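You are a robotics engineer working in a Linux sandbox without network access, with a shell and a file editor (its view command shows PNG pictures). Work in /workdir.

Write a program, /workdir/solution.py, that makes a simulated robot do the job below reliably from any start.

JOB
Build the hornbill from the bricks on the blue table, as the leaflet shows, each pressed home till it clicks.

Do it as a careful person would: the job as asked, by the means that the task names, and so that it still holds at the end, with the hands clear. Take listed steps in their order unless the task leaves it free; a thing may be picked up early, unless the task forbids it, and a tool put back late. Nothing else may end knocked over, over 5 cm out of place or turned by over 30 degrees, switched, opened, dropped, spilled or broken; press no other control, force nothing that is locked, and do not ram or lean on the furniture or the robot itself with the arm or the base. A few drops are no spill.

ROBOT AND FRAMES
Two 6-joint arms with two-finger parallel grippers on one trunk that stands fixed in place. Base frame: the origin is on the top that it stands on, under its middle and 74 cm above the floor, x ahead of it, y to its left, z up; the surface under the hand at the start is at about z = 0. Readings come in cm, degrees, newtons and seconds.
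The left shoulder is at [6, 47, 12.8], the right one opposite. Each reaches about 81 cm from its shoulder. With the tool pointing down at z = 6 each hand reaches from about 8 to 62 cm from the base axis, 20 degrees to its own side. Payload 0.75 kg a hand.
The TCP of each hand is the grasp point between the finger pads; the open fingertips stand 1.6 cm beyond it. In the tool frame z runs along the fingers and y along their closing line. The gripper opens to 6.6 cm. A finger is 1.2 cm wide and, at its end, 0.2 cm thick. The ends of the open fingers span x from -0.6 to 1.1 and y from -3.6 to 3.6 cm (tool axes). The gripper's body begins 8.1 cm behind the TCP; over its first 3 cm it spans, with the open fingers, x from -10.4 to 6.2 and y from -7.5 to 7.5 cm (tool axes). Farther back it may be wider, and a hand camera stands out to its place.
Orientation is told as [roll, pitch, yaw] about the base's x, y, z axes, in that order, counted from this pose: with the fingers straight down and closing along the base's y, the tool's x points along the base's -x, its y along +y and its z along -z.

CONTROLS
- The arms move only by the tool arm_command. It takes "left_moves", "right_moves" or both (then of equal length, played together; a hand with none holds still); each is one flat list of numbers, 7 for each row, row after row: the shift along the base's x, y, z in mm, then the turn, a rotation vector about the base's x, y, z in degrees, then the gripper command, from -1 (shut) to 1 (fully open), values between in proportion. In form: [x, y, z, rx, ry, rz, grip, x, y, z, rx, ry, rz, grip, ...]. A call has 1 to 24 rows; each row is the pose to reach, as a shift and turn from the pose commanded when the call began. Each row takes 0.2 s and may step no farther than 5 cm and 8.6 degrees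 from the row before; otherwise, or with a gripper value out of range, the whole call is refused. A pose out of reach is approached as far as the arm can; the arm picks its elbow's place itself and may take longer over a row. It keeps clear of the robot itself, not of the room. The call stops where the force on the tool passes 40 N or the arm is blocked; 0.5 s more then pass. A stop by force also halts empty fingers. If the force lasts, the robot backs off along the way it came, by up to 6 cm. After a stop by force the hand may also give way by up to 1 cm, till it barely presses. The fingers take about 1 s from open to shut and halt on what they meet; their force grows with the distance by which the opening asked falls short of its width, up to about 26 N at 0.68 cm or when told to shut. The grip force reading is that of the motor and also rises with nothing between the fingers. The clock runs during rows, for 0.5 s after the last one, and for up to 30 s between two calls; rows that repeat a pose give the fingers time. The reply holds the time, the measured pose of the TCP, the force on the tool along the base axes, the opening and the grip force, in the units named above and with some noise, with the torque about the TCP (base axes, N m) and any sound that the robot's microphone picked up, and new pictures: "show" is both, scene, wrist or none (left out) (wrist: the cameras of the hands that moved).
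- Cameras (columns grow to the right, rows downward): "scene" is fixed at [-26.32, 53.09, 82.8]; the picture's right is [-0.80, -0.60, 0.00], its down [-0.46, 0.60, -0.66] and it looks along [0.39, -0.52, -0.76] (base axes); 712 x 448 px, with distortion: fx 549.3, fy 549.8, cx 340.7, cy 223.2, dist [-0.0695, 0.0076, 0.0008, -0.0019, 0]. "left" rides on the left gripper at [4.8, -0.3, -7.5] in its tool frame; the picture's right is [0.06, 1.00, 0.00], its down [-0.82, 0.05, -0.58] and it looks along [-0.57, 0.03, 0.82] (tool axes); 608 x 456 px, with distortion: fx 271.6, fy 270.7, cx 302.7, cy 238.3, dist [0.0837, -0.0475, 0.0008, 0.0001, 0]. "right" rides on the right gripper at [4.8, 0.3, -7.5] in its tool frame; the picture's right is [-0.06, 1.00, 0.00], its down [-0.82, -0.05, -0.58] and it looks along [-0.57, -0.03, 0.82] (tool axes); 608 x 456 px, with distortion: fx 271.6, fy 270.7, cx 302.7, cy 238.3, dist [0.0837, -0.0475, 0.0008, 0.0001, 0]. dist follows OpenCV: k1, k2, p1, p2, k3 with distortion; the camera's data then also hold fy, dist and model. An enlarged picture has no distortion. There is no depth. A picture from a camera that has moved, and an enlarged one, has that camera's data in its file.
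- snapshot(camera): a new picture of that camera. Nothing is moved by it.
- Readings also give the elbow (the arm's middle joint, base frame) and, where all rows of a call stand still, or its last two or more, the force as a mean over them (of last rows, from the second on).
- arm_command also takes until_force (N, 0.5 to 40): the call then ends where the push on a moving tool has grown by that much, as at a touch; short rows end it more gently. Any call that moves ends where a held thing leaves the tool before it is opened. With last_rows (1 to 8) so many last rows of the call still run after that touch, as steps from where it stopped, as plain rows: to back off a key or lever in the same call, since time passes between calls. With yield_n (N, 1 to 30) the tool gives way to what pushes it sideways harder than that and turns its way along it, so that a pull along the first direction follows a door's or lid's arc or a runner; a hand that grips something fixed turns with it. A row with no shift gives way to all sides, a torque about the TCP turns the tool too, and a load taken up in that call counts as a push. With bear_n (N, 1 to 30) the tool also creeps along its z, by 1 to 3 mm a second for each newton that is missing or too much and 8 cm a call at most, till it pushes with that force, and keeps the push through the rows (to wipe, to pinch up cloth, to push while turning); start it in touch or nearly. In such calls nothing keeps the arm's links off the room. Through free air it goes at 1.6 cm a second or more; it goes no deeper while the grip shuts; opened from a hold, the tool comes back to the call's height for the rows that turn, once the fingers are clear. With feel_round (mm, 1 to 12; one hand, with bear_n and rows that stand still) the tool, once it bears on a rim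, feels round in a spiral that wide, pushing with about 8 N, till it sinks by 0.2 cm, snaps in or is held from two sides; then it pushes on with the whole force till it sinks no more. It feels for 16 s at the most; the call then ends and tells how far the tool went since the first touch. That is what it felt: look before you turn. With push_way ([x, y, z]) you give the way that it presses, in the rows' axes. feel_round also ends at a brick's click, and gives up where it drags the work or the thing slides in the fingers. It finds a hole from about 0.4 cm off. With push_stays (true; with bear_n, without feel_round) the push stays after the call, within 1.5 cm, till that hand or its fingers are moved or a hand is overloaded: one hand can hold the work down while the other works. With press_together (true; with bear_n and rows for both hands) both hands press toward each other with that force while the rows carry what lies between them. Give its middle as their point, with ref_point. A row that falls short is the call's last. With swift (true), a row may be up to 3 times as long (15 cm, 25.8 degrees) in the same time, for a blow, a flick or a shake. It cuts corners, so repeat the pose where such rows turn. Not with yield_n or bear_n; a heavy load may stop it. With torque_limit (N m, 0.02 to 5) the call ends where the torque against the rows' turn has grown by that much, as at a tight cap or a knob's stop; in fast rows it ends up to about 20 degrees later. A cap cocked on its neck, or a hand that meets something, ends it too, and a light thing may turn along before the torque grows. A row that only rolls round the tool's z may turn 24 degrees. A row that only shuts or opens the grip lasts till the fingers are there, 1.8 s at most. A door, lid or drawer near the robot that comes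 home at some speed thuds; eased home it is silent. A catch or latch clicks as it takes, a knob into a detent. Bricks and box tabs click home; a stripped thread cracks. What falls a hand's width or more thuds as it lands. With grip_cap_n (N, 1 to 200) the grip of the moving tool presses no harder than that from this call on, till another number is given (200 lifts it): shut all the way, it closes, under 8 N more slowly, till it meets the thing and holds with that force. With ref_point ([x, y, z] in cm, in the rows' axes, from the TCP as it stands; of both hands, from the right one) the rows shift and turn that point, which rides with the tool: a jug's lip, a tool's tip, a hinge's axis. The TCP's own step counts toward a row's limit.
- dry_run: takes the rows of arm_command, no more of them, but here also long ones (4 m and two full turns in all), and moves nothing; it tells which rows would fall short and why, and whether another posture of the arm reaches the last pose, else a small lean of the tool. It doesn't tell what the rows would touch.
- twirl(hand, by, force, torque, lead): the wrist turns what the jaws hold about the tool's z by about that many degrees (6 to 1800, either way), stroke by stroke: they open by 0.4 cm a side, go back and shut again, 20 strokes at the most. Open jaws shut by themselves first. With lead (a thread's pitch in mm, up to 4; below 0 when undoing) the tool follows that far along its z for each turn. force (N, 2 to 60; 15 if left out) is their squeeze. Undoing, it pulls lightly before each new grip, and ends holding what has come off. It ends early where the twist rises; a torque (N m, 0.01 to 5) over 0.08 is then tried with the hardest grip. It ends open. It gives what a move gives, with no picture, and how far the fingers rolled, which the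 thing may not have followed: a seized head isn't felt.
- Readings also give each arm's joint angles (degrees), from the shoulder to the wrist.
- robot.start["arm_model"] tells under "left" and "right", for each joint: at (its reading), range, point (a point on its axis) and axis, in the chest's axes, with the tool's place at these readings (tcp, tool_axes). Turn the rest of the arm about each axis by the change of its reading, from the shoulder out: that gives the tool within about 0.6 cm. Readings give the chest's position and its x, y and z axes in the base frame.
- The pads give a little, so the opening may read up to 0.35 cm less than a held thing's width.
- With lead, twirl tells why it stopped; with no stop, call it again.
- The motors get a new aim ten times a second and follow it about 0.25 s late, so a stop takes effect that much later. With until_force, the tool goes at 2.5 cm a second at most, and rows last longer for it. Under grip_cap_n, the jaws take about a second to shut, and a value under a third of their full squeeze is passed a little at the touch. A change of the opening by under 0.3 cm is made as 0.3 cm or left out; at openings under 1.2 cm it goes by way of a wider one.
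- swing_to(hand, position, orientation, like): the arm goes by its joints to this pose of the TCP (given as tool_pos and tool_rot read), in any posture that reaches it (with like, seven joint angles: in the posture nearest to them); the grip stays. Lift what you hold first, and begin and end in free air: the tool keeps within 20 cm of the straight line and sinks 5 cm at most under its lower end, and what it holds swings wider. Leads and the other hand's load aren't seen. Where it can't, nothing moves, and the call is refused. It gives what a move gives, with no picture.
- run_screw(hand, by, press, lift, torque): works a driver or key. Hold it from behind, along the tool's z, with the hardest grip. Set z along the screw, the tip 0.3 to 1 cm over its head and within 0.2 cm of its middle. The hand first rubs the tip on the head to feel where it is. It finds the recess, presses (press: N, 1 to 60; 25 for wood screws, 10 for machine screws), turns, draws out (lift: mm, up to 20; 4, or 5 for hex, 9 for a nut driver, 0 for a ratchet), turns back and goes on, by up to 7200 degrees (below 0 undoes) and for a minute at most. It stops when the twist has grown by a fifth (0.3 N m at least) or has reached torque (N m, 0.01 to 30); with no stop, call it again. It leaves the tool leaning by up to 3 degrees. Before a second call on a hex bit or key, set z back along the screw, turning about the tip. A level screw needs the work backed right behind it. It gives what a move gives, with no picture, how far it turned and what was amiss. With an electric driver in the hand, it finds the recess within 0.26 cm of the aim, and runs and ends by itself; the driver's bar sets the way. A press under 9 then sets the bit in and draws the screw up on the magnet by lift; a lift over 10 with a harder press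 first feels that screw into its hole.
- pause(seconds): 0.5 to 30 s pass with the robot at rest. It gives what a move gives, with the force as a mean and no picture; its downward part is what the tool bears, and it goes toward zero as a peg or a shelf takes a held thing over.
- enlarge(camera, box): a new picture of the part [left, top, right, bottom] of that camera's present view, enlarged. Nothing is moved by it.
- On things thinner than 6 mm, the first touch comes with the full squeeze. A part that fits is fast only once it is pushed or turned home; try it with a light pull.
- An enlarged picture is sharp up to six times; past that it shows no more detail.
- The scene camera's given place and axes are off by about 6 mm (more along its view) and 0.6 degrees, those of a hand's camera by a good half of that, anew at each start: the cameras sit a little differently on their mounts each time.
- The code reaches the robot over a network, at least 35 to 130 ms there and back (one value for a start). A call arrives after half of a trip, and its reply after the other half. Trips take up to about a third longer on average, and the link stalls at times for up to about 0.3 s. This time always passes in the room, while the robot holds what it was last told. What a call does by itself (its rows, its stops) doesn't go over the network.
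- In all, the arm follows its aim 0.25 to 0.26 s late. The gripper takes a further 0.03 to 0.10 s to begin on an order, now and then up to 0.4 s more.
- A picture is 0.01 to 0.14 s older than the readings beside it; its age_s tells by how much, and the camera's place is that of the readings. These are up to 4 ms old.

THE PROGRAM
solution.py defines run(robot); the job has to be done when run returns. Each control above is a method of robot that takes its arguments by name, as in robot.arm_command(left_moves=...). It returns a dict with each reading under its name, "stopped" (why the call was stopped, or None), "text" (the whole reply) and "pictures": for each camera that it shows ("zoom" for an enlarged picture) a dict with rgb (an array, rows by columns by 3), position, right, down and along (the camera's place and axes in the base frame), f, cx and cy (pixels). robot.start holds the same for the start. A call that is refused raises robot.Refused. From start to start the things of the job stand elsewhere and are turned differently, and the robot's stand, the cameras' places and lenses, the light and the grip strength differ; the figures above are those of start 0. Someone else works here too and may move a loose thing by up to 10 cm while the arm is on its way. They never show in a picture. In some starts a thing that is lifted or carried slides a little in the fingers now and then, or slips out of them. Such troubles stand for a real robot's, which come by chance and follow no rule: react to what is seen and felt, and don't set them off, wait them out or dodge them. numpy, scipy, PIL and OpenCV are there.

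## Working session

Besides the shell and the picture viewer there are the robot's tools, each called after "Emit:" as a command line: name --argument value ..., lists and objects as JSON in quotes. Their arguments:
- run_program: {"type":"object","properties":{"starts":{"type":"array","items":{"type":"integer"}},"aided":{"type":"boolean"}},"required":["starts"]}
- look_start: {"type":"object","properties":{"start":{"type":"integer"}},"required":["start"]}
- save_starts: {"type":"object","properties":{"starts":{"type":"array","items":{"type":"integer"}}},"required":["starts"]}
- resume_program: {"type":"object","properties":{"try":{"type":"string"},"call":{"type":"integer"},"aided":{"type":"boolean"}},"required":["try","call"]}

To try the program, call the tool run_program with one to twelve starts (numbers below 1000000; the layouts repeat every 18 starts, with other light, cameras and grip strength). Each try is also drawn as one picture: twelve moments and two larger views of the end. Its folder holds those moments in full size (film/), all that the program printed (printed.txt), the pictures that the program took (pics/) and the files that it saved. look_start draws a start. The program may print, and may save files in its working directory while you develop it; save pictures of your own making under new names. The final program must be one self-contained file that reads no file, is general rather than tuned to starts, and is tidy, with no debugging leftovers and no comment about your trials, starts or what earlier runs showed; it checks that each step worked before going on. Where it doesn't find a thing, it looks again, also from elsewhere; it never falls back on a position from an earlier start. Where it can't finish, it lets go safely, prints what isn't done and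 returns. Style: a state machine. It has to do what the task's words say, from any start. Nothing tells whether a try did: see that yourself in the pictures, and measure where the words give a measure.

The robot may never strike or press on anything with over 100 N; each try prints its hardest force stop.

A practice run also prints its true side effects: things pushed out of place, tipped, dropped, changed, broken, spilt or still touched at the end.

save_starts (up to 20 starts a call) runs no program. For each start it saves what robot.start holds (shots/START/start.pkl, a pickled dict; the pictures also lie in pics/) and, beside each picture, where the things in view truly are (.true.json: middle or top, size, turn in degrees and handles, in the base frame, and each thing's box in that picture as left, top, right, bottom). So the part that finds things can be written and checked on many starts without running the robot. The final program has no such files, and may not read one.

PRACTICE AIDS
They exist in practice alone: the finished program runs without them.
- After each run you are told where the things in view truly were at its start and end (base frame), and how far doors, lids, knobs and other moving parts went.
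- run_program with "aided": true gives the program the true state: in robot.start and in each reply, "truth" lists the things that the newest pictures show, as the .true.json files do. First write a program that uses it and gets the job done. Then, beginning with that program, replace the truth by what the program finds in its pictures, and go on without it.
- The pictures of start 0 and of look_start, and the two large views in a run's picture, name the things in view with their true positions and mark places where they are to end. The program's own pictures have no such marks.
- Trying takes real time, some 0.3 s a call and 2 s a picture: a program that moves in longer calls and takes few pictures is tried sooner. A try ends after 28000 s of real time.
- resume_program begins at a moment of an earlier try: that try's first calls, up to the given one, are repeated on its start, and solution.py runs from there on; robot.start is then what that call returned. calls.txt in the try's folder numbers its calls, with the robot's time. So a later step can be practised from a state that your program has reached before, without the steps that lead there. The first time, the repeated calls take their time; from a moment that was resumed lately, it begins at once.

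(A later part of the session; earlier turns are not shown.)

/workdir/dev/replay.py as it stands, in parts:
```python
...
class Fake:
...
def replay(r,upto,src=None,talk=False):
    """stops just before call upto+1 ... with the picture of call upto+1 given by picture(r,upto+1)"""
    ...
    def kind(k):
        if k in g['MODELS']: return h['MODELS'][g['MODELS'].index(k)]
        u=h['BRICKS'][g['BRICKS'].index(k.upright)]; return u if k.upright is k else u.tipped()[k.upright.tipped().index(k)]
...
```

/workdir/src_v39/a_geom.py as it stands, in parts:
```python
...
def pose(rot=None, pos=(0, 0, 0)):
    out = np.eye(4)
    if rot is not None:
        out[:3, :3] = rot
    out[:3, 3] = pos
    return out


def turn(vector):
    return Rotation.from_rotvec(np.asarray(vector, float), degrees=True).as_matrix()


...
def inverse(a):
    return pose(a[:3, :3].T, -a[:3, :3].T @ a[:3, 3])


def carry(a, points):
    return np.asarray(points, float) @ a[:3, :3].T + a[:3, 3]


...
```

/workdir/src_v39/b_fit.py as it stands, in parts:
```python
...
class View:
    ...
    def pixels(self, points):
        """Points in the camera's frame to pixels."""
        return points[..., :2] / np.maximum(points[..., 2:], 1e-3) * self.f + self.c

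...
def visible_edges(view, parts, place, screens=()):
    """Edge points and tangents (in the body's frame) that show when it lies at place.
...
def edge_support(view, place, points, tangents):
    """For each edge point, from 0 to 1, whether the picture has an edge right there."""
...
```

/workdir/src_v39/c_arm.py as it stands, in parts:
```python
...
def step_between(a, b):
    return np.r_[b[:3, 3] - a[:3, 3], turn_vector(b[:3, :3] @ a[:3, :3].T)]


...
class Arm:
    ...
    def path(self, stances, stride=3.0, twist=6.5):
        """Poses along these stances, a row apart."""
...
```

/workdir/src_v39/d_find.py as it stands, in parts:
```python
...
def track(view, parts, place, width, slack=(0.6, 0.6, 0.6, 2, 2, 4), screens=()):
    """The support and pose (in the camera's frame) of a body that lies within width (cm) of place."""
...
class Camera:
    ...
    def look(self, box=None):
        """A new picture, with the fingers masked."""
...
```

View /workdir/v/a.png

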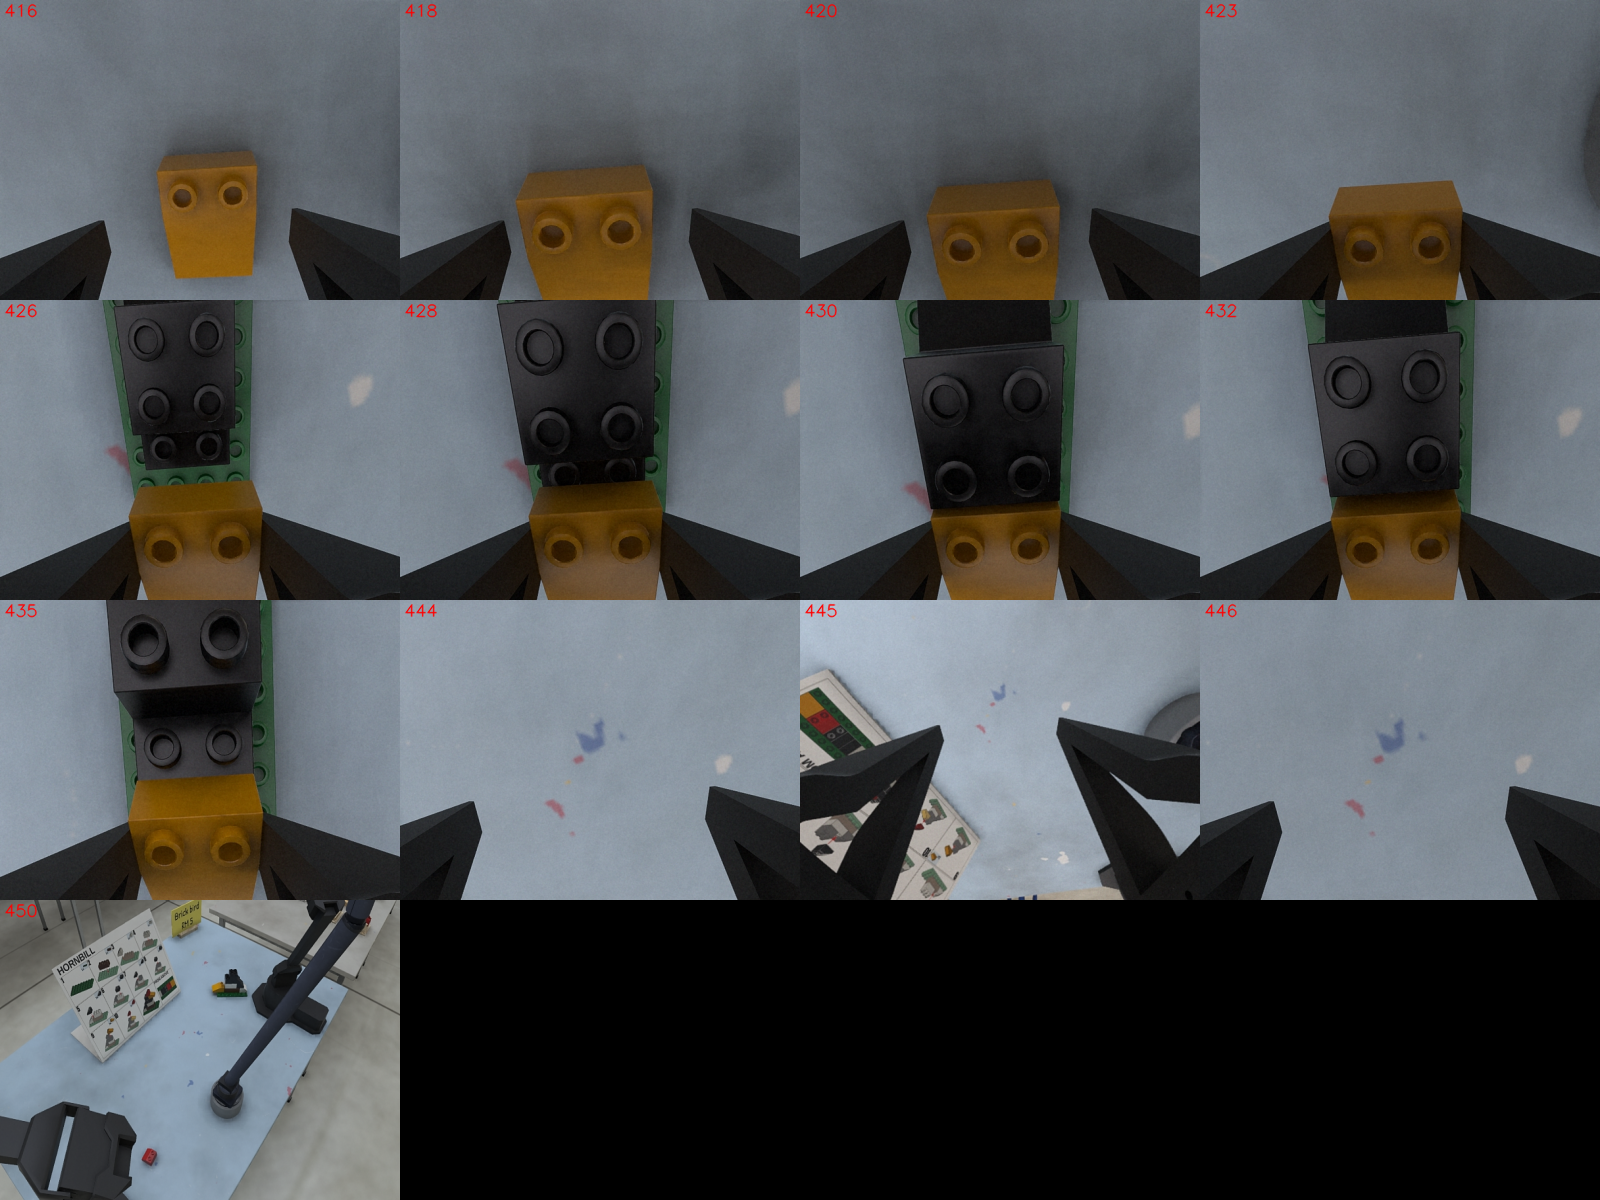

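```bash
cd /workdir && cat src/b_fit.py && sed -n 1,200p dev/replay.py && cat dev/x/mfit.py
```

```text
# ----------------------------------------------------------------------------
# Pictures, and fitting the edges of known solids to them
# ----------------------------------------------------------------------------

class View:
    """A picture freed of distortion, with the camera's pose as the robot reads it."""

    def __init__(self, picture):
        self.rgb = np.ascontiguousarray(picture["rgb"], np.uint8)
        self.height, self.width = self.rgb.shape[:2]
        self.f = np.array([picture["f"], picture.get("fy", picture["f"])], float)
        self.c = np.array([picture["cx"], picture["cy"]], float)
        self.valid = np.ones(self.rgb.shape[:2], bool)
        if np.any(picture.get("dist", 0)):
            lens = np.array([[self.f[0], 0, self.c[0]], [0, self.f[1], self.c[1]], [0, 0, 1]])
            u, v = cv2.initUndistortRectifyMap(lens, np.array(picture["dist"], float), None, lens,
                                               (self.width, self.height), cv2.CV_32FC1)
            self.rgb = cv2.remap(self.rgb, u, v, cv2.INTER_CUBIC, borderMode=cv2.BORDER_REPLICATE)
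            self.valid = (u >= 0) & (v >= 0) & (u <= self.width - 1) & (v <= self.height - 1)
        axes = np.array([picture["right"], picture["down"], picture["along"]], float).T
        self.pose = pose(Rotation.from_matrix(axes).as_matrix(), picture["position"])
        self._slopes = None

    def pixels(self, points):
        """Points in the camera's frame to pixels."""
        return points[..., :2] / np.maximum(points[..., 2:], 1e-3) * self.f + self.c

    def rays(self, pixels):
        flat = (np.asarray(pixels, float) - self.c) / self.f
        return np.concatenate([flat, np.ones_like(flat[..., :1])], -1)

    def inside(self, pixels, margin=0):
        return ((pixels >= margin) & (pixels <= np.array([self.width, self.height]) - 1 - margin)).all(-1)

    def lookup(self, image, pixels):
        u = np.clip(np.rint(pixels[..., 0]), 0, self.width - 1).astype(int)
        v = np.clip(np.rint(pixels[..., 1]), 0, self.height - 1).astype(int)
        return image[v, u]

    def slopes(self):
        """The colour gradient as three planes (xx, xy, yy), in units of the picture's grain."""
        if self._slopes is None:
            tone = np.sqrt(cv2.GaussianBlur(self.rgb.astype(np.float32), (0, 0), 0.8) + 12)
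            grey = tone.mean(2, keepdims=True)
            tone = np.concatenate([grey, 0.6 * (tone - grey)], 2)
            gx, gy = cv2.Scharr(tone, -1, 1, 0), cv2.Scharr(tone, -1, 0, 1)
            planes = np.dstack([(gx * gx).sum(2), (gx * gy).sum(2), (gy * gy).sum(2)])
            self._slopes = planes / max(np.percentile(planes[::3, ::3, 0] + planes[::3, ::3, 2], 45), 0.05)
        return self._slopes

    def edge_strength(self, pixels, normals):
        """How strong an edge with these normals is at these pixels (rows share a normal)."""
        s = cv2.remap(self.slopes(), pixels.astype(np.float32), None, cv2.INTER_LINEAR)
        nx, ny = normals[:, :1], normals[:, 1:]
        across = s[..., 0] * nx * nx + 2 * s[..., 1] * nx * ny + s[..., 2] * ny * ny
        whole = s[..., 0] + s[..., 2] + 1e-6
        return np.sqrt(across.clip(0)) * (across / whole).clip(0, 1) ** 3


def visible_edges(view, parts, place, screens=()):
    """Edge points and tangents (in the body's frame) that show when it lies at place.

    parts and screens list (solid, pose): parts in the body's frame, screens in the camera's.
    """
    points = np.concatenate([carry(at, solid.points) for solid, at in parts])
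    tangents = np.concatenate([solid.tangents @ at[:3, :3].T for solid, at in parts])
    seen = carry(place, points)
    pixels = view.pixels(seen)
    end_on = np.abs((unit(seen) * (tangents @ place[:3, :3].T)).sum(1)) > 0.95
    keep = (seen[:, 2] > 1) & ~end_on & view.inside(pixels, 3) & view.lookup(view.valid, pixels)
    blockers = [(solid, place @ at, -0.012) for solid, at in parts] + [(s, at, 0.06) for s, at in screens]
    for solid, at, grow in blockers:
        back = inverse(at)
        keep[keep] = ~solid.hides(carry(back, seen[keep]), back[:3, 3], grow)
    return points[keep], tangents[keep]


def edge_pixels(view, place, points, tangents):
    """Pixels, normals, and how each moves along its normal with the body's shift and turn."""
    seen = carry(place, points)
    pixels = view.pixels(seen)
    along = unit(view.pixels(seen + 0.01 * tangents @ place[:3, :3].T) - pixels)
    normals = np.c_[-along[:, 1], along[:, 0]]
    scaled = normals * view.f / seen[:, 2:]
    pull = np.c_[scaled, -(scaled * seen[:, :2]).sum(1) / seen[:, 2]] @ place[:3, :3]
    return pixels, normals, np.c_[pull, np.radians(np.cross(points, pull))]


def edge_support(view, place, points, tangents):
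    """For each edge point, from 0 to 1, whether the picture has an edge right there."""
    if not len(points):
        return np.zeros(0)
    pixels, normals, _ = edge_pixels(view, place, points, tangents)
    offsets = np.array([-2.5, -0.8, 0, 0.8, 2.5])
    strength = view.edge_strength(pixels[:, None] + offsets[:, None] * normals[:, None], normals)
    here = strength[:, 1:4].max(1)
    ridge = (here / (strength[:, [0, 4]].max(1) + 1e-6)).clip(0, 1.2) / 1.2
    return here ** 2 / (here ** 2 + 2.5 ** 2) * ridge ** 2


def fit_edges(view, parts, place, slack, reach=(8, 4, 2.5), screens=()):
    """Refine a body's pose in the camera's frame.

    slack tells how far it may be from place: three shifts (cm) and three turns (degrees) in
    its own axes. reach lists the search widths in pixels. Gives the pose and the edges' support.
    """
    anchor = place
    stiffness = np.diag(1 / np.square(np.asarray(slack, float)))
    for width in reach:
        points, tangents = visible_edges(view, parts, place, screens)
        if len(points) < 12:
            return place, np.zeros(1)
        pixels, normals, rates = edge_pixels(view, place, points, tangents)
        offsets = np.arange(-np.ceil(1.6 * width) - 1, np.ceil(1.6 * width) + 1.1, 0.5)
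        strength = view.edge_strength(pixels[:, None] + offsets[:, None] * normals[:, None], normals)
        before, here, after = strength[:, :-2], strength[:, 1:-1], strength[:, 2:]
        weight = np.where((here > before) & (here >= after), here ** 2 / (here ** 2 + 3.0 ** 2), 0)
        spots = offsets[1:-1] + 0.25 * (after - before) / np.maximum(2 * here - before - after, 1e-6)
        best = np.argsort(-weight, axis=1)[:, :8]
        weight, spots = np.take_along_axis(weight, best, 1), np.take_along_axis(spots, best, 1)
        off = inverse(anchor) @ place
        off = np.r_[off[:3, 3], turn_vector(off)]
        step = np.zeros(6)
        for sigma in np.geomspace(0.6 * width, max(0.7, 0.2 * width), 10):
            misses = spots - (rates @ step)[:, None]
            votes = weight * np.exp(-0.5 * (misses / sigma) ** 2)
            total = votes.sum(1)
            miss = (votes * misses).sum(1) / (total + 1e-9)
            trust = total / (total + 0.25) / (6 * sigma ** 2)
            normal = (rates.T * trust) @ rates + stiffness
            step += np.linalg.solve(normal, rates.T @ (trust * miss) - stiffness @ (off + step))
        place = place @ pose(turn(step[3:]), step[:3])
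    return place, edge_support(view, place, points, tangents)


def slide_search(view, parts, place, width, screens=(), count=1):
    """Poses to which the body comes when its edges slide over the picture to where they fit."""
    points, tangents = visible_edges(view, parts, place, screens)
    if len(points) < 12:
        return []
    every = max(1, len(points) // 260)
    pixels, normals, _ = edge_pixels(view, place, points[::every], tangents[::every])
    stride = max(1.5, width / 20)
    line = np.arange(-width, width + 0.1, stride)
    shifts = np.stack(np.meshgrid(line, line), -1).reshape(-1, 2)
    strength = view.edge_strength(pixels[:, None] + shifts[None], normals)
    score = (strength ** 2 / (strength ** 2 + 3.0 ** 2)).mean(0).reshape(len(line), -1).astype(np.float32)
    peaks = np.flatnonzero(score >= cv2.dilate(score, np.ones((5, 5))))
    peaks = peaks[np.argsort(-score.ravel()[peaks])[:count]]
    middle = carry(place, points.mean(0))
    moves = [view.rays(view.pixels(middle) + shifts[k]) * middle[2] - middle for k in peaks]
    return [(float(score.ravel()[k]), pose(pos=move) @ place) for k, move in zip(peaks, moves)]
"""replay(run, upto): run that try's own solution.py on its recorded replies; returns (globals, builder, last view pictures)"""
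import glob,pickle,sys,os,cv2,numpy as np
np.set_printoptions(precision=2, suppress=True, linewidth=170)
class Stop(BaseException): pass
def rundir(r):
    a=str(r).split('/'); return glob.glob(f'/workdir/runs/{int(a[0]):03d}_start'+(a[1] if len(a)>1 else '*'))[0]
def load(r):
    d=rundir(r); start,calls=pickle.load(open(d+'/calls.pkl','rb'))
    files=[f for f in sorted(glob.glob(d+'/pics/*.png'),key=lambda f:int(os.path.basename(f).split('_')[0])) if not os.path.basename(f).startswith('000')]
    k=0; pic={}
    for n,(name,kw,rep) in enumerate(calls,1):
        for p in rep['pictures']: pic[n]=files[k]; k+=1
    return start,calls,pic
class Fake:
    class Refused(Exception): pass
    def __init__(s,r,upto):
        s.start,s.calls,s.pic=load(r); s.n=0; s.upto=upto
    def __getattr__(s,name):
        def call(**k):
            if s.n>=s.upto or s.n>=len(s.calls): raise Stop
            nm,kw,rep=s.calls[s.n]; s.n+=1
            assert nm==name,(s.n,nm,name)
            for p in rep['pictures']: rep['pictures'][p]['rgb']=cv2.imread(s.pic[s.n])[:,:,::-1].copy()
            return rep
        return call
def replay(r,upto,src=None,talk=False):
    """stops just before call upto+1 ... with the picture of call upto+1 given by picture(r,upto+1)"""
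    g={}; code=open(src or rundir(r)+'/solution.py').read().split('# ---- dev only')[0]
    exec(compile(code,'sol','exec'),g); fk=Fake(r,upto)
    g['note']=(lambda *a: print(fk.n,*[np.round(x,2) if isinstance(x,(np.ndarray,float)) else x for x in a])) if talk else (lambda *a:None)
    full=open(src or rundir(r)+'/solution.py').read()
    if '# fake slips' in full: exec(full[full.index('SEED,K0='):],g)
    b=g['Builder'](fk)
    try: b.run()
    except Stop: pass
    fk.upto=10**9
    return g,b,fk
def current(b,g):
    """a builder of the present src with the state of b"""
    h={}; exec(compile(''.join(open(f).read() for f in sorted(glob.glob('/workdir/src/*.py'))),'new','exec'),h)
    h['note']=lambda *a: print('   ',b.robot.n,*[np.round(x,2) if isinstance(x,(np.ndarray,float)) else x for x in a])
    n=h['Builder'](b.robot); who={None:None,b.scene:n.scene,**dict(zip(b.arms,n.arms))}
    def kind(k):
        if k in g['MODELS']: return h['MODELS'][g['MODELS'].index(k)]
        u=h['BRICKS'][g['BRICKS'].index(k.upright)]; return u if k.upright is k else u.tipped()[k.upright.tipped().index(k)]
    def thing(t): return None if t is None else h['Thing'](kind(t.kind),t.place,who[t.seen_by])
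    for a,o in zip(n.arms,b.arms): a.__dict__.update(o.__dict__); n.eyes[a].mount=b.eyes[o].mount
    n.scene.first.pose=b.scene.first.pose; t,o=n.table,b.table
    t.bricks,t.model,t.leaflet,t.built=[thing(x) for x in o.bricks],thing(o.model),o.leaflet,o.built
    n.arm=who[b.arm]; n.brick=t.bricks[o.bricks.index(b.brick)] if b.brick in o.bricks else thing(b.brick)
    n.grip,n.hold,n.miss,n.surveyed=b.grip,b.hold,b.miss,b.surveyed
    return h,n
if __name__=='__main__':   # pictures of calls: replay.py run out cols width call call ...
    _,_,pic=load(sys.argv[1]); ims=[]; cols,w=int(sys.argv[3]),int(sys.argv[4])
    ns=[]
    for a in sys.argv[5:]:
        if '-' in a: lo,hi=map(int,a.split('-')); ns+=[n for n in pic if lo<=n<=hi]
        else: ns.append(int(a))
    for n in ns:
        im=cv2.imread(pic[n]); im=cv2.resize(im,(w,w*3//4),interpolation=cv2.INTER_AREA); cv2.putText(im,str(n),(4,16),0,0.55,(0,0,255),1,cv2.LINE_AA); ims.append(im)
    while len(ims)%cols: ims.append(np.zeros_like(ims[0]))
    cv2.imwrite(sys.argv[2],np.vstack([np.hstack(ims[i:i+cols]) for i in range(0,len(ims),cols)]))
import sys,glob,pickle,cv2,numpy as np
np.set_printoptions(precision=2, suppress=True, linewidth=170)
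h={}; exec(compile(''.join(open(f).read() for f in sorted(glob.glob('/workdir/src/*.py'))),'new','exec'),h); h['note']=lambda *a:None
globals().update(h)
def view_of(d):
    p=d['pose']; return View(dict(rgb=cv2.imread(d['file'])[:,:,::-1],f=d['f'][0],fy=d['f'][1],cx=d['c'][0],cy=d['c'][1],right=p[:3,0],down=p[:3,1],along=p[:3,2],position=p[:3,3]))
def draw(v,parts,place,screens,im=None,col=(0,0,255)):
    im=v.rgb[:,:,::-1].copy() if im is None else im
    pts,tg=visible_edges(v,parts,place,screens); s=edge_support(v,place,pts,tg)
    for p,q in zip(v.pixels(carry(place,pts)),s): cv2.circle(im,(int(p[0]*16),int(p[1]*16)),14,col if q<0.5 else (255,0,0),-1,cv2.LINE_AA,4)
    return im
def data(r): return {d['n']:d for d in pickle.load(open('/workdir/dev/x/miss_%s.pkl'%r.replace('/','_'),'rb'))}
```

```bash
cd /workdir && cat src/d_find.py
```

```text
# ----------------------------------------------------------------------------
# Finding things on the table
# ----------------------------------------------------------------------------

class Kind:
    """A sort of part as it lies on the table: its name, colour and shape, and the turns that leave it the same."""

    def __init__(self, name, colour, long, wide=2, height=BRICK_H, sloped=False, grip=0.0):
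        self.name, self.colour, self.long, self.sloped = name, colour, long, sloped
        self.grip = grip                   # where along it the fingers hold it
        self.solid = brick_solid(long, wide, height, sloped)
        self.period = 360 if sloped else 90 if long == wide else 180
        self.upright, self.rest = self, np.eye(4)      # for a tipped brick: what it is, and how it lies
        self.parts = [(self.solid, self.rest)]
        self.hull = self.solid.hull
        self.middle = np.array([0, 0, height / 2])
        self.radius = norm(self.solid.half)
        self.steps = []                    # for the base plate: what is built onto it

    def twins(self):
        return [flat_pose(0, 0, yaw) for yaw in range(0, 360, self.period)]

    @cache
    def tipped(self):
        """The kinds that this brick becomes when it lies on an end, on a side, on its top or on its studs' rims."""
        slope_down = 180 - np.degrees(np.arctan2(BRICK_H + STUD_H - LIP_H, (self.long - 0.5) * PITCH - PLAY - STUD_R))
        on_rims = 180 - np.degrees(np.arctan2(STUD_H, PITCH / 2 - PLAY - STUD_R))
        tips = [(0, -90, 0)] + {90: [(0, 180, 0), (0, -on_rims, 0)],
                                180: [(0, 180, 0), (90, 0, 0), (on_rims, 0, 0)],
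                                360: [(0, slope_down, 0), (90, 0, 0), (-90, 0, 0)]}[self.period]
        kinds, solid = [], brick_solid(self.long, sloped=self.sloped, underside=True)
        for tip in tips:
            kind, hull = copy.copy(self), self.hull @ turn(tip).T
            kind.middle = np.ptp(hull, axis=0) / 2 * UP
            kind.rest = pose(turn(tip), kind.middle - (hull.min(0) + hull.max(0)) / 2)
            kind.parts, kind.hull = [(solid, kind.rest)], carry(kind.rest, self.hull)
            kind.period = self.period if tip[1] == 180 else 360
            kinds.append(kind)
        return kinds


BROWN_2X4 = Kind("brown 2x4 brick", "brown", 4)
WHITE_2X3 = Kind("white 2x3 brick", "white", 3)
WHITE_SLOPE = Kind("white 2x2 slope", "white", 2, sloped=True, grip=-0.15)
BLACK_2X2 = Kind("black 2x2 brick", "black", 2)
BLACK_SLOPE = Kind("black 2x2 slope", "black", 2, sloped=True, grip=-0.15)
YELLOW_SLOPE = Kind("yellow 2x3 slope", "yellow", 3, sloped=True, grip=-1.15)
RED_SLOPE = Kind("red 2x2 slope", "red", 2, sloped=True, grip=-0.15)
BRICKS = [BROWN_2X4, WHITE_2X3, WHITE_SLOPE, BLACK_2X2, BLACK_SLOPE, YELLOW_SLOPE, RED_SLOPE]


class Step:
    """A step of the leaflet: a brick on the plate's middle rows, from a column (0 at the tail) on.

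    The hand's camera sees most of the seat from the seat's -x side. beside: that end of the brick
    comes to lie against another one.
    """

    def __init__(self, kind, column, layer, yaw=0, beside=False):
        self.kind, self.beside = kind, beside
        self.seat = flat_pose((column + kind.long / 2 - 4) * PITCH, 0, yaw, PLATE_H + layer * BRICK_H)
        self.hull = carry(self.seat, kind.hull)


STEPS = [Step(BROWN_2X4, 2, 0), Step(WHITE_SLOPE, 0, 0, 180, beside=True),
         Step(WHITE_2X3, 3, 1), Step(BLACK_SLOPE, 1, 1, 180, beside=True),
         Step(BLACK_2X2, 4, 2), Step(BLACK_SLOPE, 2, 2, 180, beside=True),
         Step(BLACK_2X2, 3, 3, 180), Step(YELLOW_SLOPE, 5, 3, beside=True),
         Step(RED_SLOPE, 4, 4, 180)]


def model_after(count):
    """The base plate with so many steps built on it."""
    kind = Kind("green base plate", "green", 8, 4, PLATE_H)
    kind.steps = STEPS[:count]
    kind.parts += [(step.kind.solid, step.seat) for step in kind.steps]
    kind.period = 180 if count < 2 else 360
    return kind


MODELS = [model_after(count) for count in range(len(STEPS) + 1)]
LEAFLET = Solid([(-9.65, 0), (9.65, 0), (3.9, 26.5)], 21.0, step=0.5)     # it leans back toward +x


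def on_table(view, pixels, height=0.0):
    """Where the rays through these pixels come down to that height."""
    rays = view.rays(pixels) @ view.pose[:3, :3].T
    reach = (height - view.pose[2, 3]) / np.minimum(rays[..., 2:], -1e-3)
    return view.pose[:3, 3] + rays * reach


def project(view, points):
    return view.pixels(carry(inverse(view.pose), points))


def within_work_area(points):
    return (points[..., 0] > -12) & (points[..., 0] < 62) & (np.abs(points[..., 1]) < 56)


def colour_masks(view):
    """The picture sorted by colour, judged against the table: the bluest bright surface."""
    logs = np.log(cv2.GaussianBlur(view.rgb.astype(np.float32), (0, 0), 0.9) + 8)
    red, green, blue = np.moveaxis(logs, 2, 0)
    tones = np.dstack([logs.mean(2), red - blue, green - (red + blue) / 2])
    grid = np.stack(np.meshgrid(np.arange(0, view.width, 4), np.arange(0, view.height, 4)), -1)
    likely = within_work_area(on_table(view, grid)) & view.valid[::4, ::4]
    samples = tones[::4, ::4][likely if likely.sum() > 200 else view.valid[::4, ::4]]
    samples = samples[samples[:, 0] > np.percentile(samples[:, 0], 90) - 0.55]
    samples = samples[samples[:, 1] < np.percentile(samples[:, 1], 25) + 0.05]
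    light, warm, green = np.moveaxis(tones - np.median(samples, 0), 2, 0)
    plain = (light > -0.55) & (np.abs(green) < 0.07)
    masks = {
        "table": plain & (np.abs(warm) < 0.085),
        "white": plain & (warm >= 0.085) & (warm < 0.36),
        "black": (light <= -0.55) & (warm < 0.28) & (np.abs(green) < 0.12),
        "brown": (light < -0.35) & (warm >= 0.28) & (warm < 0.95) & (green > -0.2) & (green < 0.04),
        "red": (warm > 0.55) & (green <= -0.2),
        "yellow": (warm > 0.6) & (green > 0.07),
        "green": (warm < 0.4) & (green > 0.13),
    }
    return {name: mask & view.valid for name, mask in masks.items()}


class Blob:
    """A patch of one colour that has the size of a part and lies on the table."""

    def __init__(self, colour, mask, point, whole):
        self.colour, self.mask, self.point, self.whole = colour, mask, point, whole


def disc(radius):
    return cv2.getStructuringElement(cv2.MORPH_ELLIPSE, (2 * max(1, int(radius)) + 1,) * 2)


def outlines_of(mask):
    return list(cv2.findContours(mask, cv2.RETR_EXTERNAL, cv2.CHAIN_APPROX_NONE)[0])


def bulges(mask, scale):
    """What sticks out of a large patch, as a dark brick does whose shadow joins it to the robot."""
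    core = cv2.distanceTransform(mask, cv2.DIST_L2, 5) > 3.2 * scale
    beyond = cv2.distanceTransform((~core).view(np.uint8), cv2.DIST_L2, 5) > 3.5 * scale
    return outlines_of(cv2.morphologyEx(mask & beyond, cv2.MORPH_OPEN, disc(0.7 * scale))) if core.any() else []


def find_blobs(view, colours):
    masks, blobs = colour_masks(view), []
    scale = view.f[0] / norm(on_table(view, np.array([view.width, view.height]) / 2) - view.pose[:3, 3])
    for colour in colours:
        mask = cv2.medianBlur(masks[colour].astype(np.uint8), 3)
        mask = cv2.morphologyEx(cv2.morphologyEx(mask, cv2.MORPH_CLOSE, disc(0.12 * scale)), cv2.MORPH_OPEN, disc(0.12 * scale))
        outlines = outlines_of(mask)
        if colour == "green":              # the bricks on the plate cut its green in two
            gap = np.ones((int(5 * scale) + 1,) * 2, np.uint8)
            outlines = outlines_of(cv2.morphologyEx(mask, cv2.MORPH_CLOSE, gap, borderValue=0) | mask)
        if colour == "black":
            large = [outline for outline in outlines if max(cv2.boundingRect(outline)[2:]) > 10 * scale]
            outlines += bulges(cv2.drawContours(np.zeros_like(mask), large, -1, 1, -1) & mask, scale)
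        for outline in outlines:
            left, top, width, height = cv2.boundingRect(outline)
            point = on_table(view, (left + width / 2, top + height / 2), 1.0)
            per_cm = view.f[0] / norm(point - view.pose[:3, 3])
            area, length = cv2.contourArea(outline) / per_cm ** 2, max(width, height) / per_cm
            least, most, longest = (10, 170, 21) if colour == "green" else (2.5, 55, 12)
            if not (least < area < most and length < longest and within_work_area(point)):
                continue
            shape = cv2.drawContours(np.zeros_like(mask), [outline], -1, 1, -1)
            away = cv2.distanceTransform(1 - shape, cv2.DIST_L2, 3) / per_cm
            ring = (away > 0.5) & (away < 1.3) & view.valid & ~masks["black"]
            if ring.any() and (masks["table"] | masks["green"])[ring].mean() > 0.45:
                whole = view.inside(np.array([(left, top), (left + width, top + height)]), 2).all()
                blobs.append(Blob(colour, (shape & mask if colour == "green" else shape) > 0, point, whole))
    return blobs


def outline_mask(view, hulls, place):
    """The pixels that these convex hulls cover when their body lies at place in the camera's frame."""
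    mask = np.zeros((view.height, view.width), np.uint8)
    for hull in hulls:
        corners = np.rint(view.pixels(carry(place, hull))).clip(-5e3, 5e3).astype(np.int32)
        cv2.fillConvexPoly(mask, cv2.convexHull(corners), 1)
    return mask > 0


def colour_shape(view, kind, place):
    return outline_mask(view, [kind.hull], place) & ~outline_mask(view, [step.hull for step in kind.steps], place) & view.valid


def overlap(a, b):
    return np.count_nonzero(a & b) / max(np.count_nonzero(a | b), 1)


def middle_of(mask):
    moments = cv2.moments(mask.view(np.uint8), True)
    return np.array([moments["m10"], moments["m01"]]) / max(moments["m00"], 1)


def guesses_for(view, blob, kind):
    """The yaws, as poses in the camera's frame, at which this kind covers the blob best."""
    to_camera, ring = inverse(view.pose), []
    middle, spot = on_table(view, middle_of(blob.mask), 1.0), blob.point
    for yaw in range(0, kind.period, 10):
        for _ in range(2):
            shape = colour_shape(view, kind, to_camera @ flat_pose(*spot[:2], yaw))
            spot = spot + middle - on_table(view, middle_of(shape), 1.0) if shape.any() else blob.point
        place = to_camera @ flat_pose(*spot[:2], yaw)
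        ring.append((overlap(blob.mask, colour_shape(view, kind, place)), kind, place))
    return [guess for k, guess in enumerate(ring) if guess[0] >= max(ring[k - 1][0], ring[(k + 1) % len(ring)][0])]


def track(view, parts, place, width, slack=(0.6, 0.6, 0.6, 2, 2, 4), screens=()):
    """The support and pose (in the camera's frame) of a body that lies within width (cm) of place."""
    slid = slide_search(view, parts, place, width * view.f[0] / place[2, 3], screens, count=3)
    results = []
    for start, reach in [(place, (5, 3, 2, 2))] + [(start, (12, 8, 6, 4, 2.5, 2)) for _, start in [(0, place)] + slid]:
        found, support = fit_edges(view, parts, start, slack, reach, screens)
        doubt = 0.04 * norm(found[:3, 3] - place[:3, 3]) + 0.06 * angle_between(found[:3, 2], place[:3, 2]) / slack[3]
        results.append((support.mean() - doubt, support.mean(), found))
    return max(results, key=lambda result: result[0])[1:]


def share_in_view(view, kind, place):
    outline = cv2.convexHull(view.pixels(carry(place, kind.hull)).astype(np.float32))
    return np.count_nonzero(outline_mask(view, [kind.hull], place) & view.valid) / max(cv2.contourArea(outline), 1)


def share_explained(view, blob, kind, place):
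    """How many of the edges inside a blob are this kind's own."""
    slopes, inner = view.slopes(), cv2.erode(blob.mask.view(np.uint8), disc(4)) > 0
    edges = inner & (slopes[..., 0] + slopes[..., 2] > 30)
    u, v = np.rint(view.pixels(carry(place, visible_edges(view, kind.parts, place)[0]))).astype(int).T
    own = np.zeros(inner.shape, np.uint8)
    own[v, u] = 1
    own = cv2.dilate(own, disc(2 + 0.1 * view.f[0] / place[2, 3])) > 0
    return 1 - np.count_nonzero(edges & ~own) / (np.count_nonzero(edges) + 0.1 * np.count_nonzero(inner) + 1)


def identify(view, blob, kinds, hunches=(), lean=0):
    """How well a blob is explained, by which kind, and at what pose in the camera's frame.

    hunches lists (kind, pose) to be tried besides what the blob's outline suggests. With lean, the
    thing is taken to be propped up by about so many degrees.
    """
    def judged(kind, place, support):
        fit = overlap(blob.mask, colour_shape(view, kind, place)) * share_explained(view, blob, kind, place)
        return support * fit ** 0.5 * min(1.0, share_in_view(view, kind, place) / 0.4), kind, place

    def tilted(kind, place, tilt):
        return place @ pose(pos=kind.middle) @ pose(tilt) @ pose(pos=-kind.middle)

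    guesses = sorted((guess for kind in kinds for guess in guesses_for(view, blob, kind)), key=lambda g: -g[0])
    tilts = [turn(lean * turn([0, 0, way])[0]) for way in range(0, 360, 45 if lean else 360)]
    results, slack = [], 3 + lean / 2
    for (_, kind, place), tilt in product(guesses[:5 + 2 * len(kinds)], tilts):
        reach = np.geomspace(max(3.0, 0.35 * view.f[0] / place[2, 3]), 2.0, 6)
        place, support = fit_edges(view, kind.parts, tilted(kind, place, tilt), (1.5, 1.5, 1.5, slack, slack, 10), reach)
        results.append(judged(kind, place, support.mean()))
    results.sort(key=lambda result: -result[0])
    if results[0][0] < 0.78:
        for kind, place in [*hunches, *(result[1:] for result in results[:3])]:
            level = tilted(kind, place, turn_onto(UP, view.pose[2, :3] @ place[:3, :3]))
            for start, free in ((place, slack), (level, 1)):
                support, found = track(view, kind.parts, start, 0.4 * kind.radius, (1.5, 1.5, 1.5, free, free, 6))
                results.append(judged(kind, found, support))
    return max(results, key=lambda result: result[0])


def find_leaflet(view):
    """The leaflet's pose: a printed white face that rises from a straight edge on the table."""
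    masks = colour_masks(view)
    table, paper = masks["table"].astype(np.float32), masks["white"].astype(np.float32)
    ink = cv2.dilate(masks["green"].astype(np.uint8), np.ones((5, 5))).astype(np.float32)
    foot, top = LEAFLET.corners[0] * (1, 0, 1), LEAFLET.corners[-1] * (1, 0, 1)

    def face(across, up):
        return np.array([foot + (top - foot) * u + (0, a, 0) for a in across for u in up])

    row = np.linspace(-19.5, 19.5, 14)
    tests = [(paper - table, face(row, (0.03, 0.09)), 1.0),
             (paper - table, face((-20.2, 20.2), np.linspace(0.05, 0.95, 10)), 1.0),
             (table - paper, face(row, (0,)) - (1.0, 0, 0), 1.0),
             (table - paper, face((-22, 22), np.linspace(0.0, 0.3, 5)), 0.5),
             (ink, face(row[1:-1], np.linspace(0.08, 0.8, 9)), 4.0)]
    best = np.array([20.0, 0.0, 0.0])
    for spans, strides, blur in (((60, 45, 180), (3, 3, 12), 4.0), ((5, 5, 12), (1, 1, 3), 1.5),
                                 ((1.2, 1.2, 3), (0.4, 0.4, 1), 0.8)):
        lines = [middle + np.arange(-span, span + 0.01, stride) for middle, span, stride in zip(best, spans, strides)]
        spots = np.array([(x, y, 0) for x in lines[0] for y in lines[1]])
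        scores = np.zeros((len(lines[2]), len(spots)))
        for image, points, weight in tests:
            image = cv2.GaussianBlur(image, (0, 0), blur)
            for k, yaw in enumerate(lines[2]):
                pixels = project(view, spots[:, None] + points @ turn([0, 0, yaw]).T)
                scores[k] += weight * (view.lookup(image, pixels) * view.inside(pixels)).mean(1)
        facing = np.array([(spots - view.pose[:3, 3]) @ turn([0, 0, yaw])[:, 0] > 0 for yaw in lines[2]])
        k, n = np.unravel_index(np.argmax(np.where(facing, scores, -9)), scores.shape)
        best = np.array([*spots[n, :2], lines[2][k]])
    place = fit_edges(view, [(LEAFLET, np.eye(4))], inverse(view.pose) @ flat_pose(*best),
                      (1.5, 2.5, 0.01, 0.01, 0.01, 3), (6, 4, 3, 2))[0]
    return scores[k, n], view.pose @ place


class FingerEdges:
    """The edges of the two fingers in the grip's frame, in the form of a solid that hides nothing."""

    LINES = np.array([[(0.53, 0, 0), (-0.53, 0, 0)], [(-0.53, 0, 0), (-2.49, 0.57, -5.42)],
                      [(0.53, 0.02, 0), (1.15, 2.64, -4.42)]])
    OUTLINE = np.array([(-0.53, -0.08, 0), (0.61, -0.08, 0), (1.06, 1.9, -3.2), (1.0, 14, -3.3),
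                        (-4, 14, -7.5), (-3.3, 0.62, -7.5)])

    def __init__(self, gap):
        points, tangents = [], []
        for side in (-1, 1):
            for (a, b), count in zip((self.LINES + (0, gap / 2, 0)) * (1, side, 1), (14, 30, 30)):
                points.append(a + np.outer(np.linspace(0.08, 0.9, count), b - a))
                tangents.append(np.tile(unit(b - a), (count, 1)))
        self.points, self.tangents = np.concatenate(points), np.concatenate(tangents)

    def hides(self, points, eye, grow):
        return np.zeros(len(points), bool)


class Camera:
    """The scene camera, or the camera on an arm's hand."""

    FINGERS_BOX, WORK_BOX, WIDE_BOX = (152, 100, 456, 328), (152, 20, 456, 248), (112, 24, 496, 312)

    def __init__(self, robot, name, arm=None):
        self.robot, self.name, self.arm = robot, name, arm
        self.first = View(robot.start["pictures"][name])
        self.bend = robot.start["pictures"][name].get("dist", [0.0])[0]
        self.mount = inverse(self.first.pose) @ arm.pose if arm else None     # the grip in its frame

    def pose(self):
        return self.arm.pose @ inverse(self.mount) if self.arm else self.first.pose

    def picture(self, box=None):
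        if box is None:
            view = View(self.robot.snapshot(camera=self.name)["pictures"][self.name])
        else:
            view = View(self.robot.enlarge(camera=self.name, box=[int(edge) for edge in box])["pictures"]["zoom"])
        view.pose = self.pose()
        return view

    def look(self, box=None):
        """A new picture, with the fingers masked."""
        view = self.picture(box)
        if self.arm:
            fingers = np.zeros(view.valid.shape, np.uint8)
            for side in (-1, 1):
                outline = (FingerEdges.OUTLINE + (0, self.arm.gap / 2, 0)) * (1, side, 1)
                cv2.fillPoly(fingers, [np.rint(view.pixels(carry(self.mount, outline))).astype(np.int32)], 1)
            view.valid &= fingers == 0
        return view

    def box_round(self, point, radius):
        """The part of the picture that shows this point with so many centimetres round it."""
        seen, size = carry(inverse(self.pose()), point), np.array([self.first.width, self.first.height])
        flat = seen[:2] / max(seen[2], 1.0)
        middle = flat * (1 + self.bend * min(flat @ flat, 1.0)) * self.first.f + self.first.c
        half = size / 2 * np.clip(2 * radius * self.first.f[1] / max(seen[2], 1.0) / size[1], 1 / 6.5, 0.99)
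        middle = np.clip(middle, half, size - half)
        return (*(middle - half), *(middle + half))

    def calibrate(self):
        """Find the fingertips in the picture, which tells how the camera sits on the hand."""
        view, parts, results = self.picture(self.FINGERS_BOX), [(FingerEdges(self.arm.gap), np.eye(4))], []
        for depth in (0, -0.5, 0.5, -1, 1):
            for _, start in slide_search(view, parts, self.mount @ pose(pos=(0, 0, depth)), 50, count=2):
                results.append(fit_edges(view, parts, start, (0.5, 0.5, 0.7, 0.2, 0.2, 0.2), (12, 8, 5, 3, 2)))
        mount, support = max(results, key=lambda result: result[1].mean())
        note("cal", self.name, support.mean(), (inverse(self.mount) @ mount)[:3, 3])  # dev
        if support.mean() > 0.75:
            self.mount = mount
        return support.mean() > 0.75
```

```bash
cd /workdir && cat dev/x/dump.py; cat > dev/x/h1.py <<'E'
import sys; sys.path.insert(0,'/workdir/dev')
from replay import *
g,b,fk=replay('39/148',429)
globals().update(g)
cam=b.eyes[b.arm]; view=cam.look(cam.WORK_BOX)
mount,screens=cam.mount,b.screens(view)
def draw(v,parts,place,screens,im=None,col=(0,0,255)):
    im=v.rgb[:,:,::-1].copy() if im is None else im
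    pts,tg=visible_edges(v,parts,place,screens); s=edge_support(v,place,pts,tg)
    for p,q in zip(v.pixels(carry(place,pts)),s): cv2.circle(im,(int(p[0]*16),int(p[1]*16)),14,col if q<0.5 else (255,0,0),-1,cv2.LINE_AA,4)
    return im,len(s),s.sum()
ims=[]
im,n,s=draw(view,b.brick.kind.parts,mount@b.hold,screens); print('prior',n,s/n); ims.append(im)
for pitch in (0,-15,15,-30,30):
    guess=mount@pose(turn([0,pitch,0]))@b.hold
    support,place=track(view,b.brick.kind.parts,guess,0.9,(0.6,0.6,0.6,5,5,5),screens)
    im,n,s=draw(view,b.brick.kind.parts,place,screens); ims.append(im)
    print(pitch,round(support,2),n,round(s),step_between(b.hold,inverse(mount)@place))
cv2.imwrite('v/a.png',np.vstack([np.hstack(ims[:3]),np.hstack(ims[3:])]))
E
python dev/x/h1.py
```

```text
"""dump.py RUN/START: the inputs and results of every measure_miss of a try"""
import sys,time,pickle; sys.path.insert(0,'/workdir/dev')
from replay import *
r=sys.argv[1]
g={}; code=open(rundir(r)+'/solution.py').read().split('# ---- dev only')[0]
exec(compile(code,'sol','exec'),g); fk=Fake(r,10**9); g['note']=lambda *a:None
B=g['Builder']; out=[]; old=B.sight
def sight(s,thing,view,width,screens=(),least=0.5):
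    before=thing.place; res=old(s,thing,view,width,screens,least)
    if thing is s.table.model and s.hold is not None:
        out.append(dict(n=fk.n,file=fk.pic[fk.n],built=s.table.built,before=before,after=res,pose=view.pose,f=view.f,c=view.c,hold=s.hold,mount=s.eyes[s.arm].mount,arm=s.arm.pose,force=s.arm.force,kind=g['BRICKS'].index(s.brick.kind.upright)))
    return res
B.sight=sight
try: B(fk).run()
except Stop: pass
pickle.dump(out,open('/workdir/dev/x/miss_%s.pkl'%r.replace('/','_'),'wb')); print(r,len(out))
prior 129 0.27264598181550326
0 0.71 128 91 [-0.04  0.01  0.28 -0.23  2.78 -0.13]
-15 0.66 127 83 [-0.16 -0.04  0.19  0.68 -0.19  0.34]
15 0.69 131 90 [ 0.07  0.01  0.27 -0.31  4.59 -0.04]
-30 0.83 29 24 [  0.46   0.09  -0.1   -1.11 -29.59  -0.32]
30 0.36 129 47 [ 1.39  0.04  0.59 -0.42 30.36 -0.53]
```

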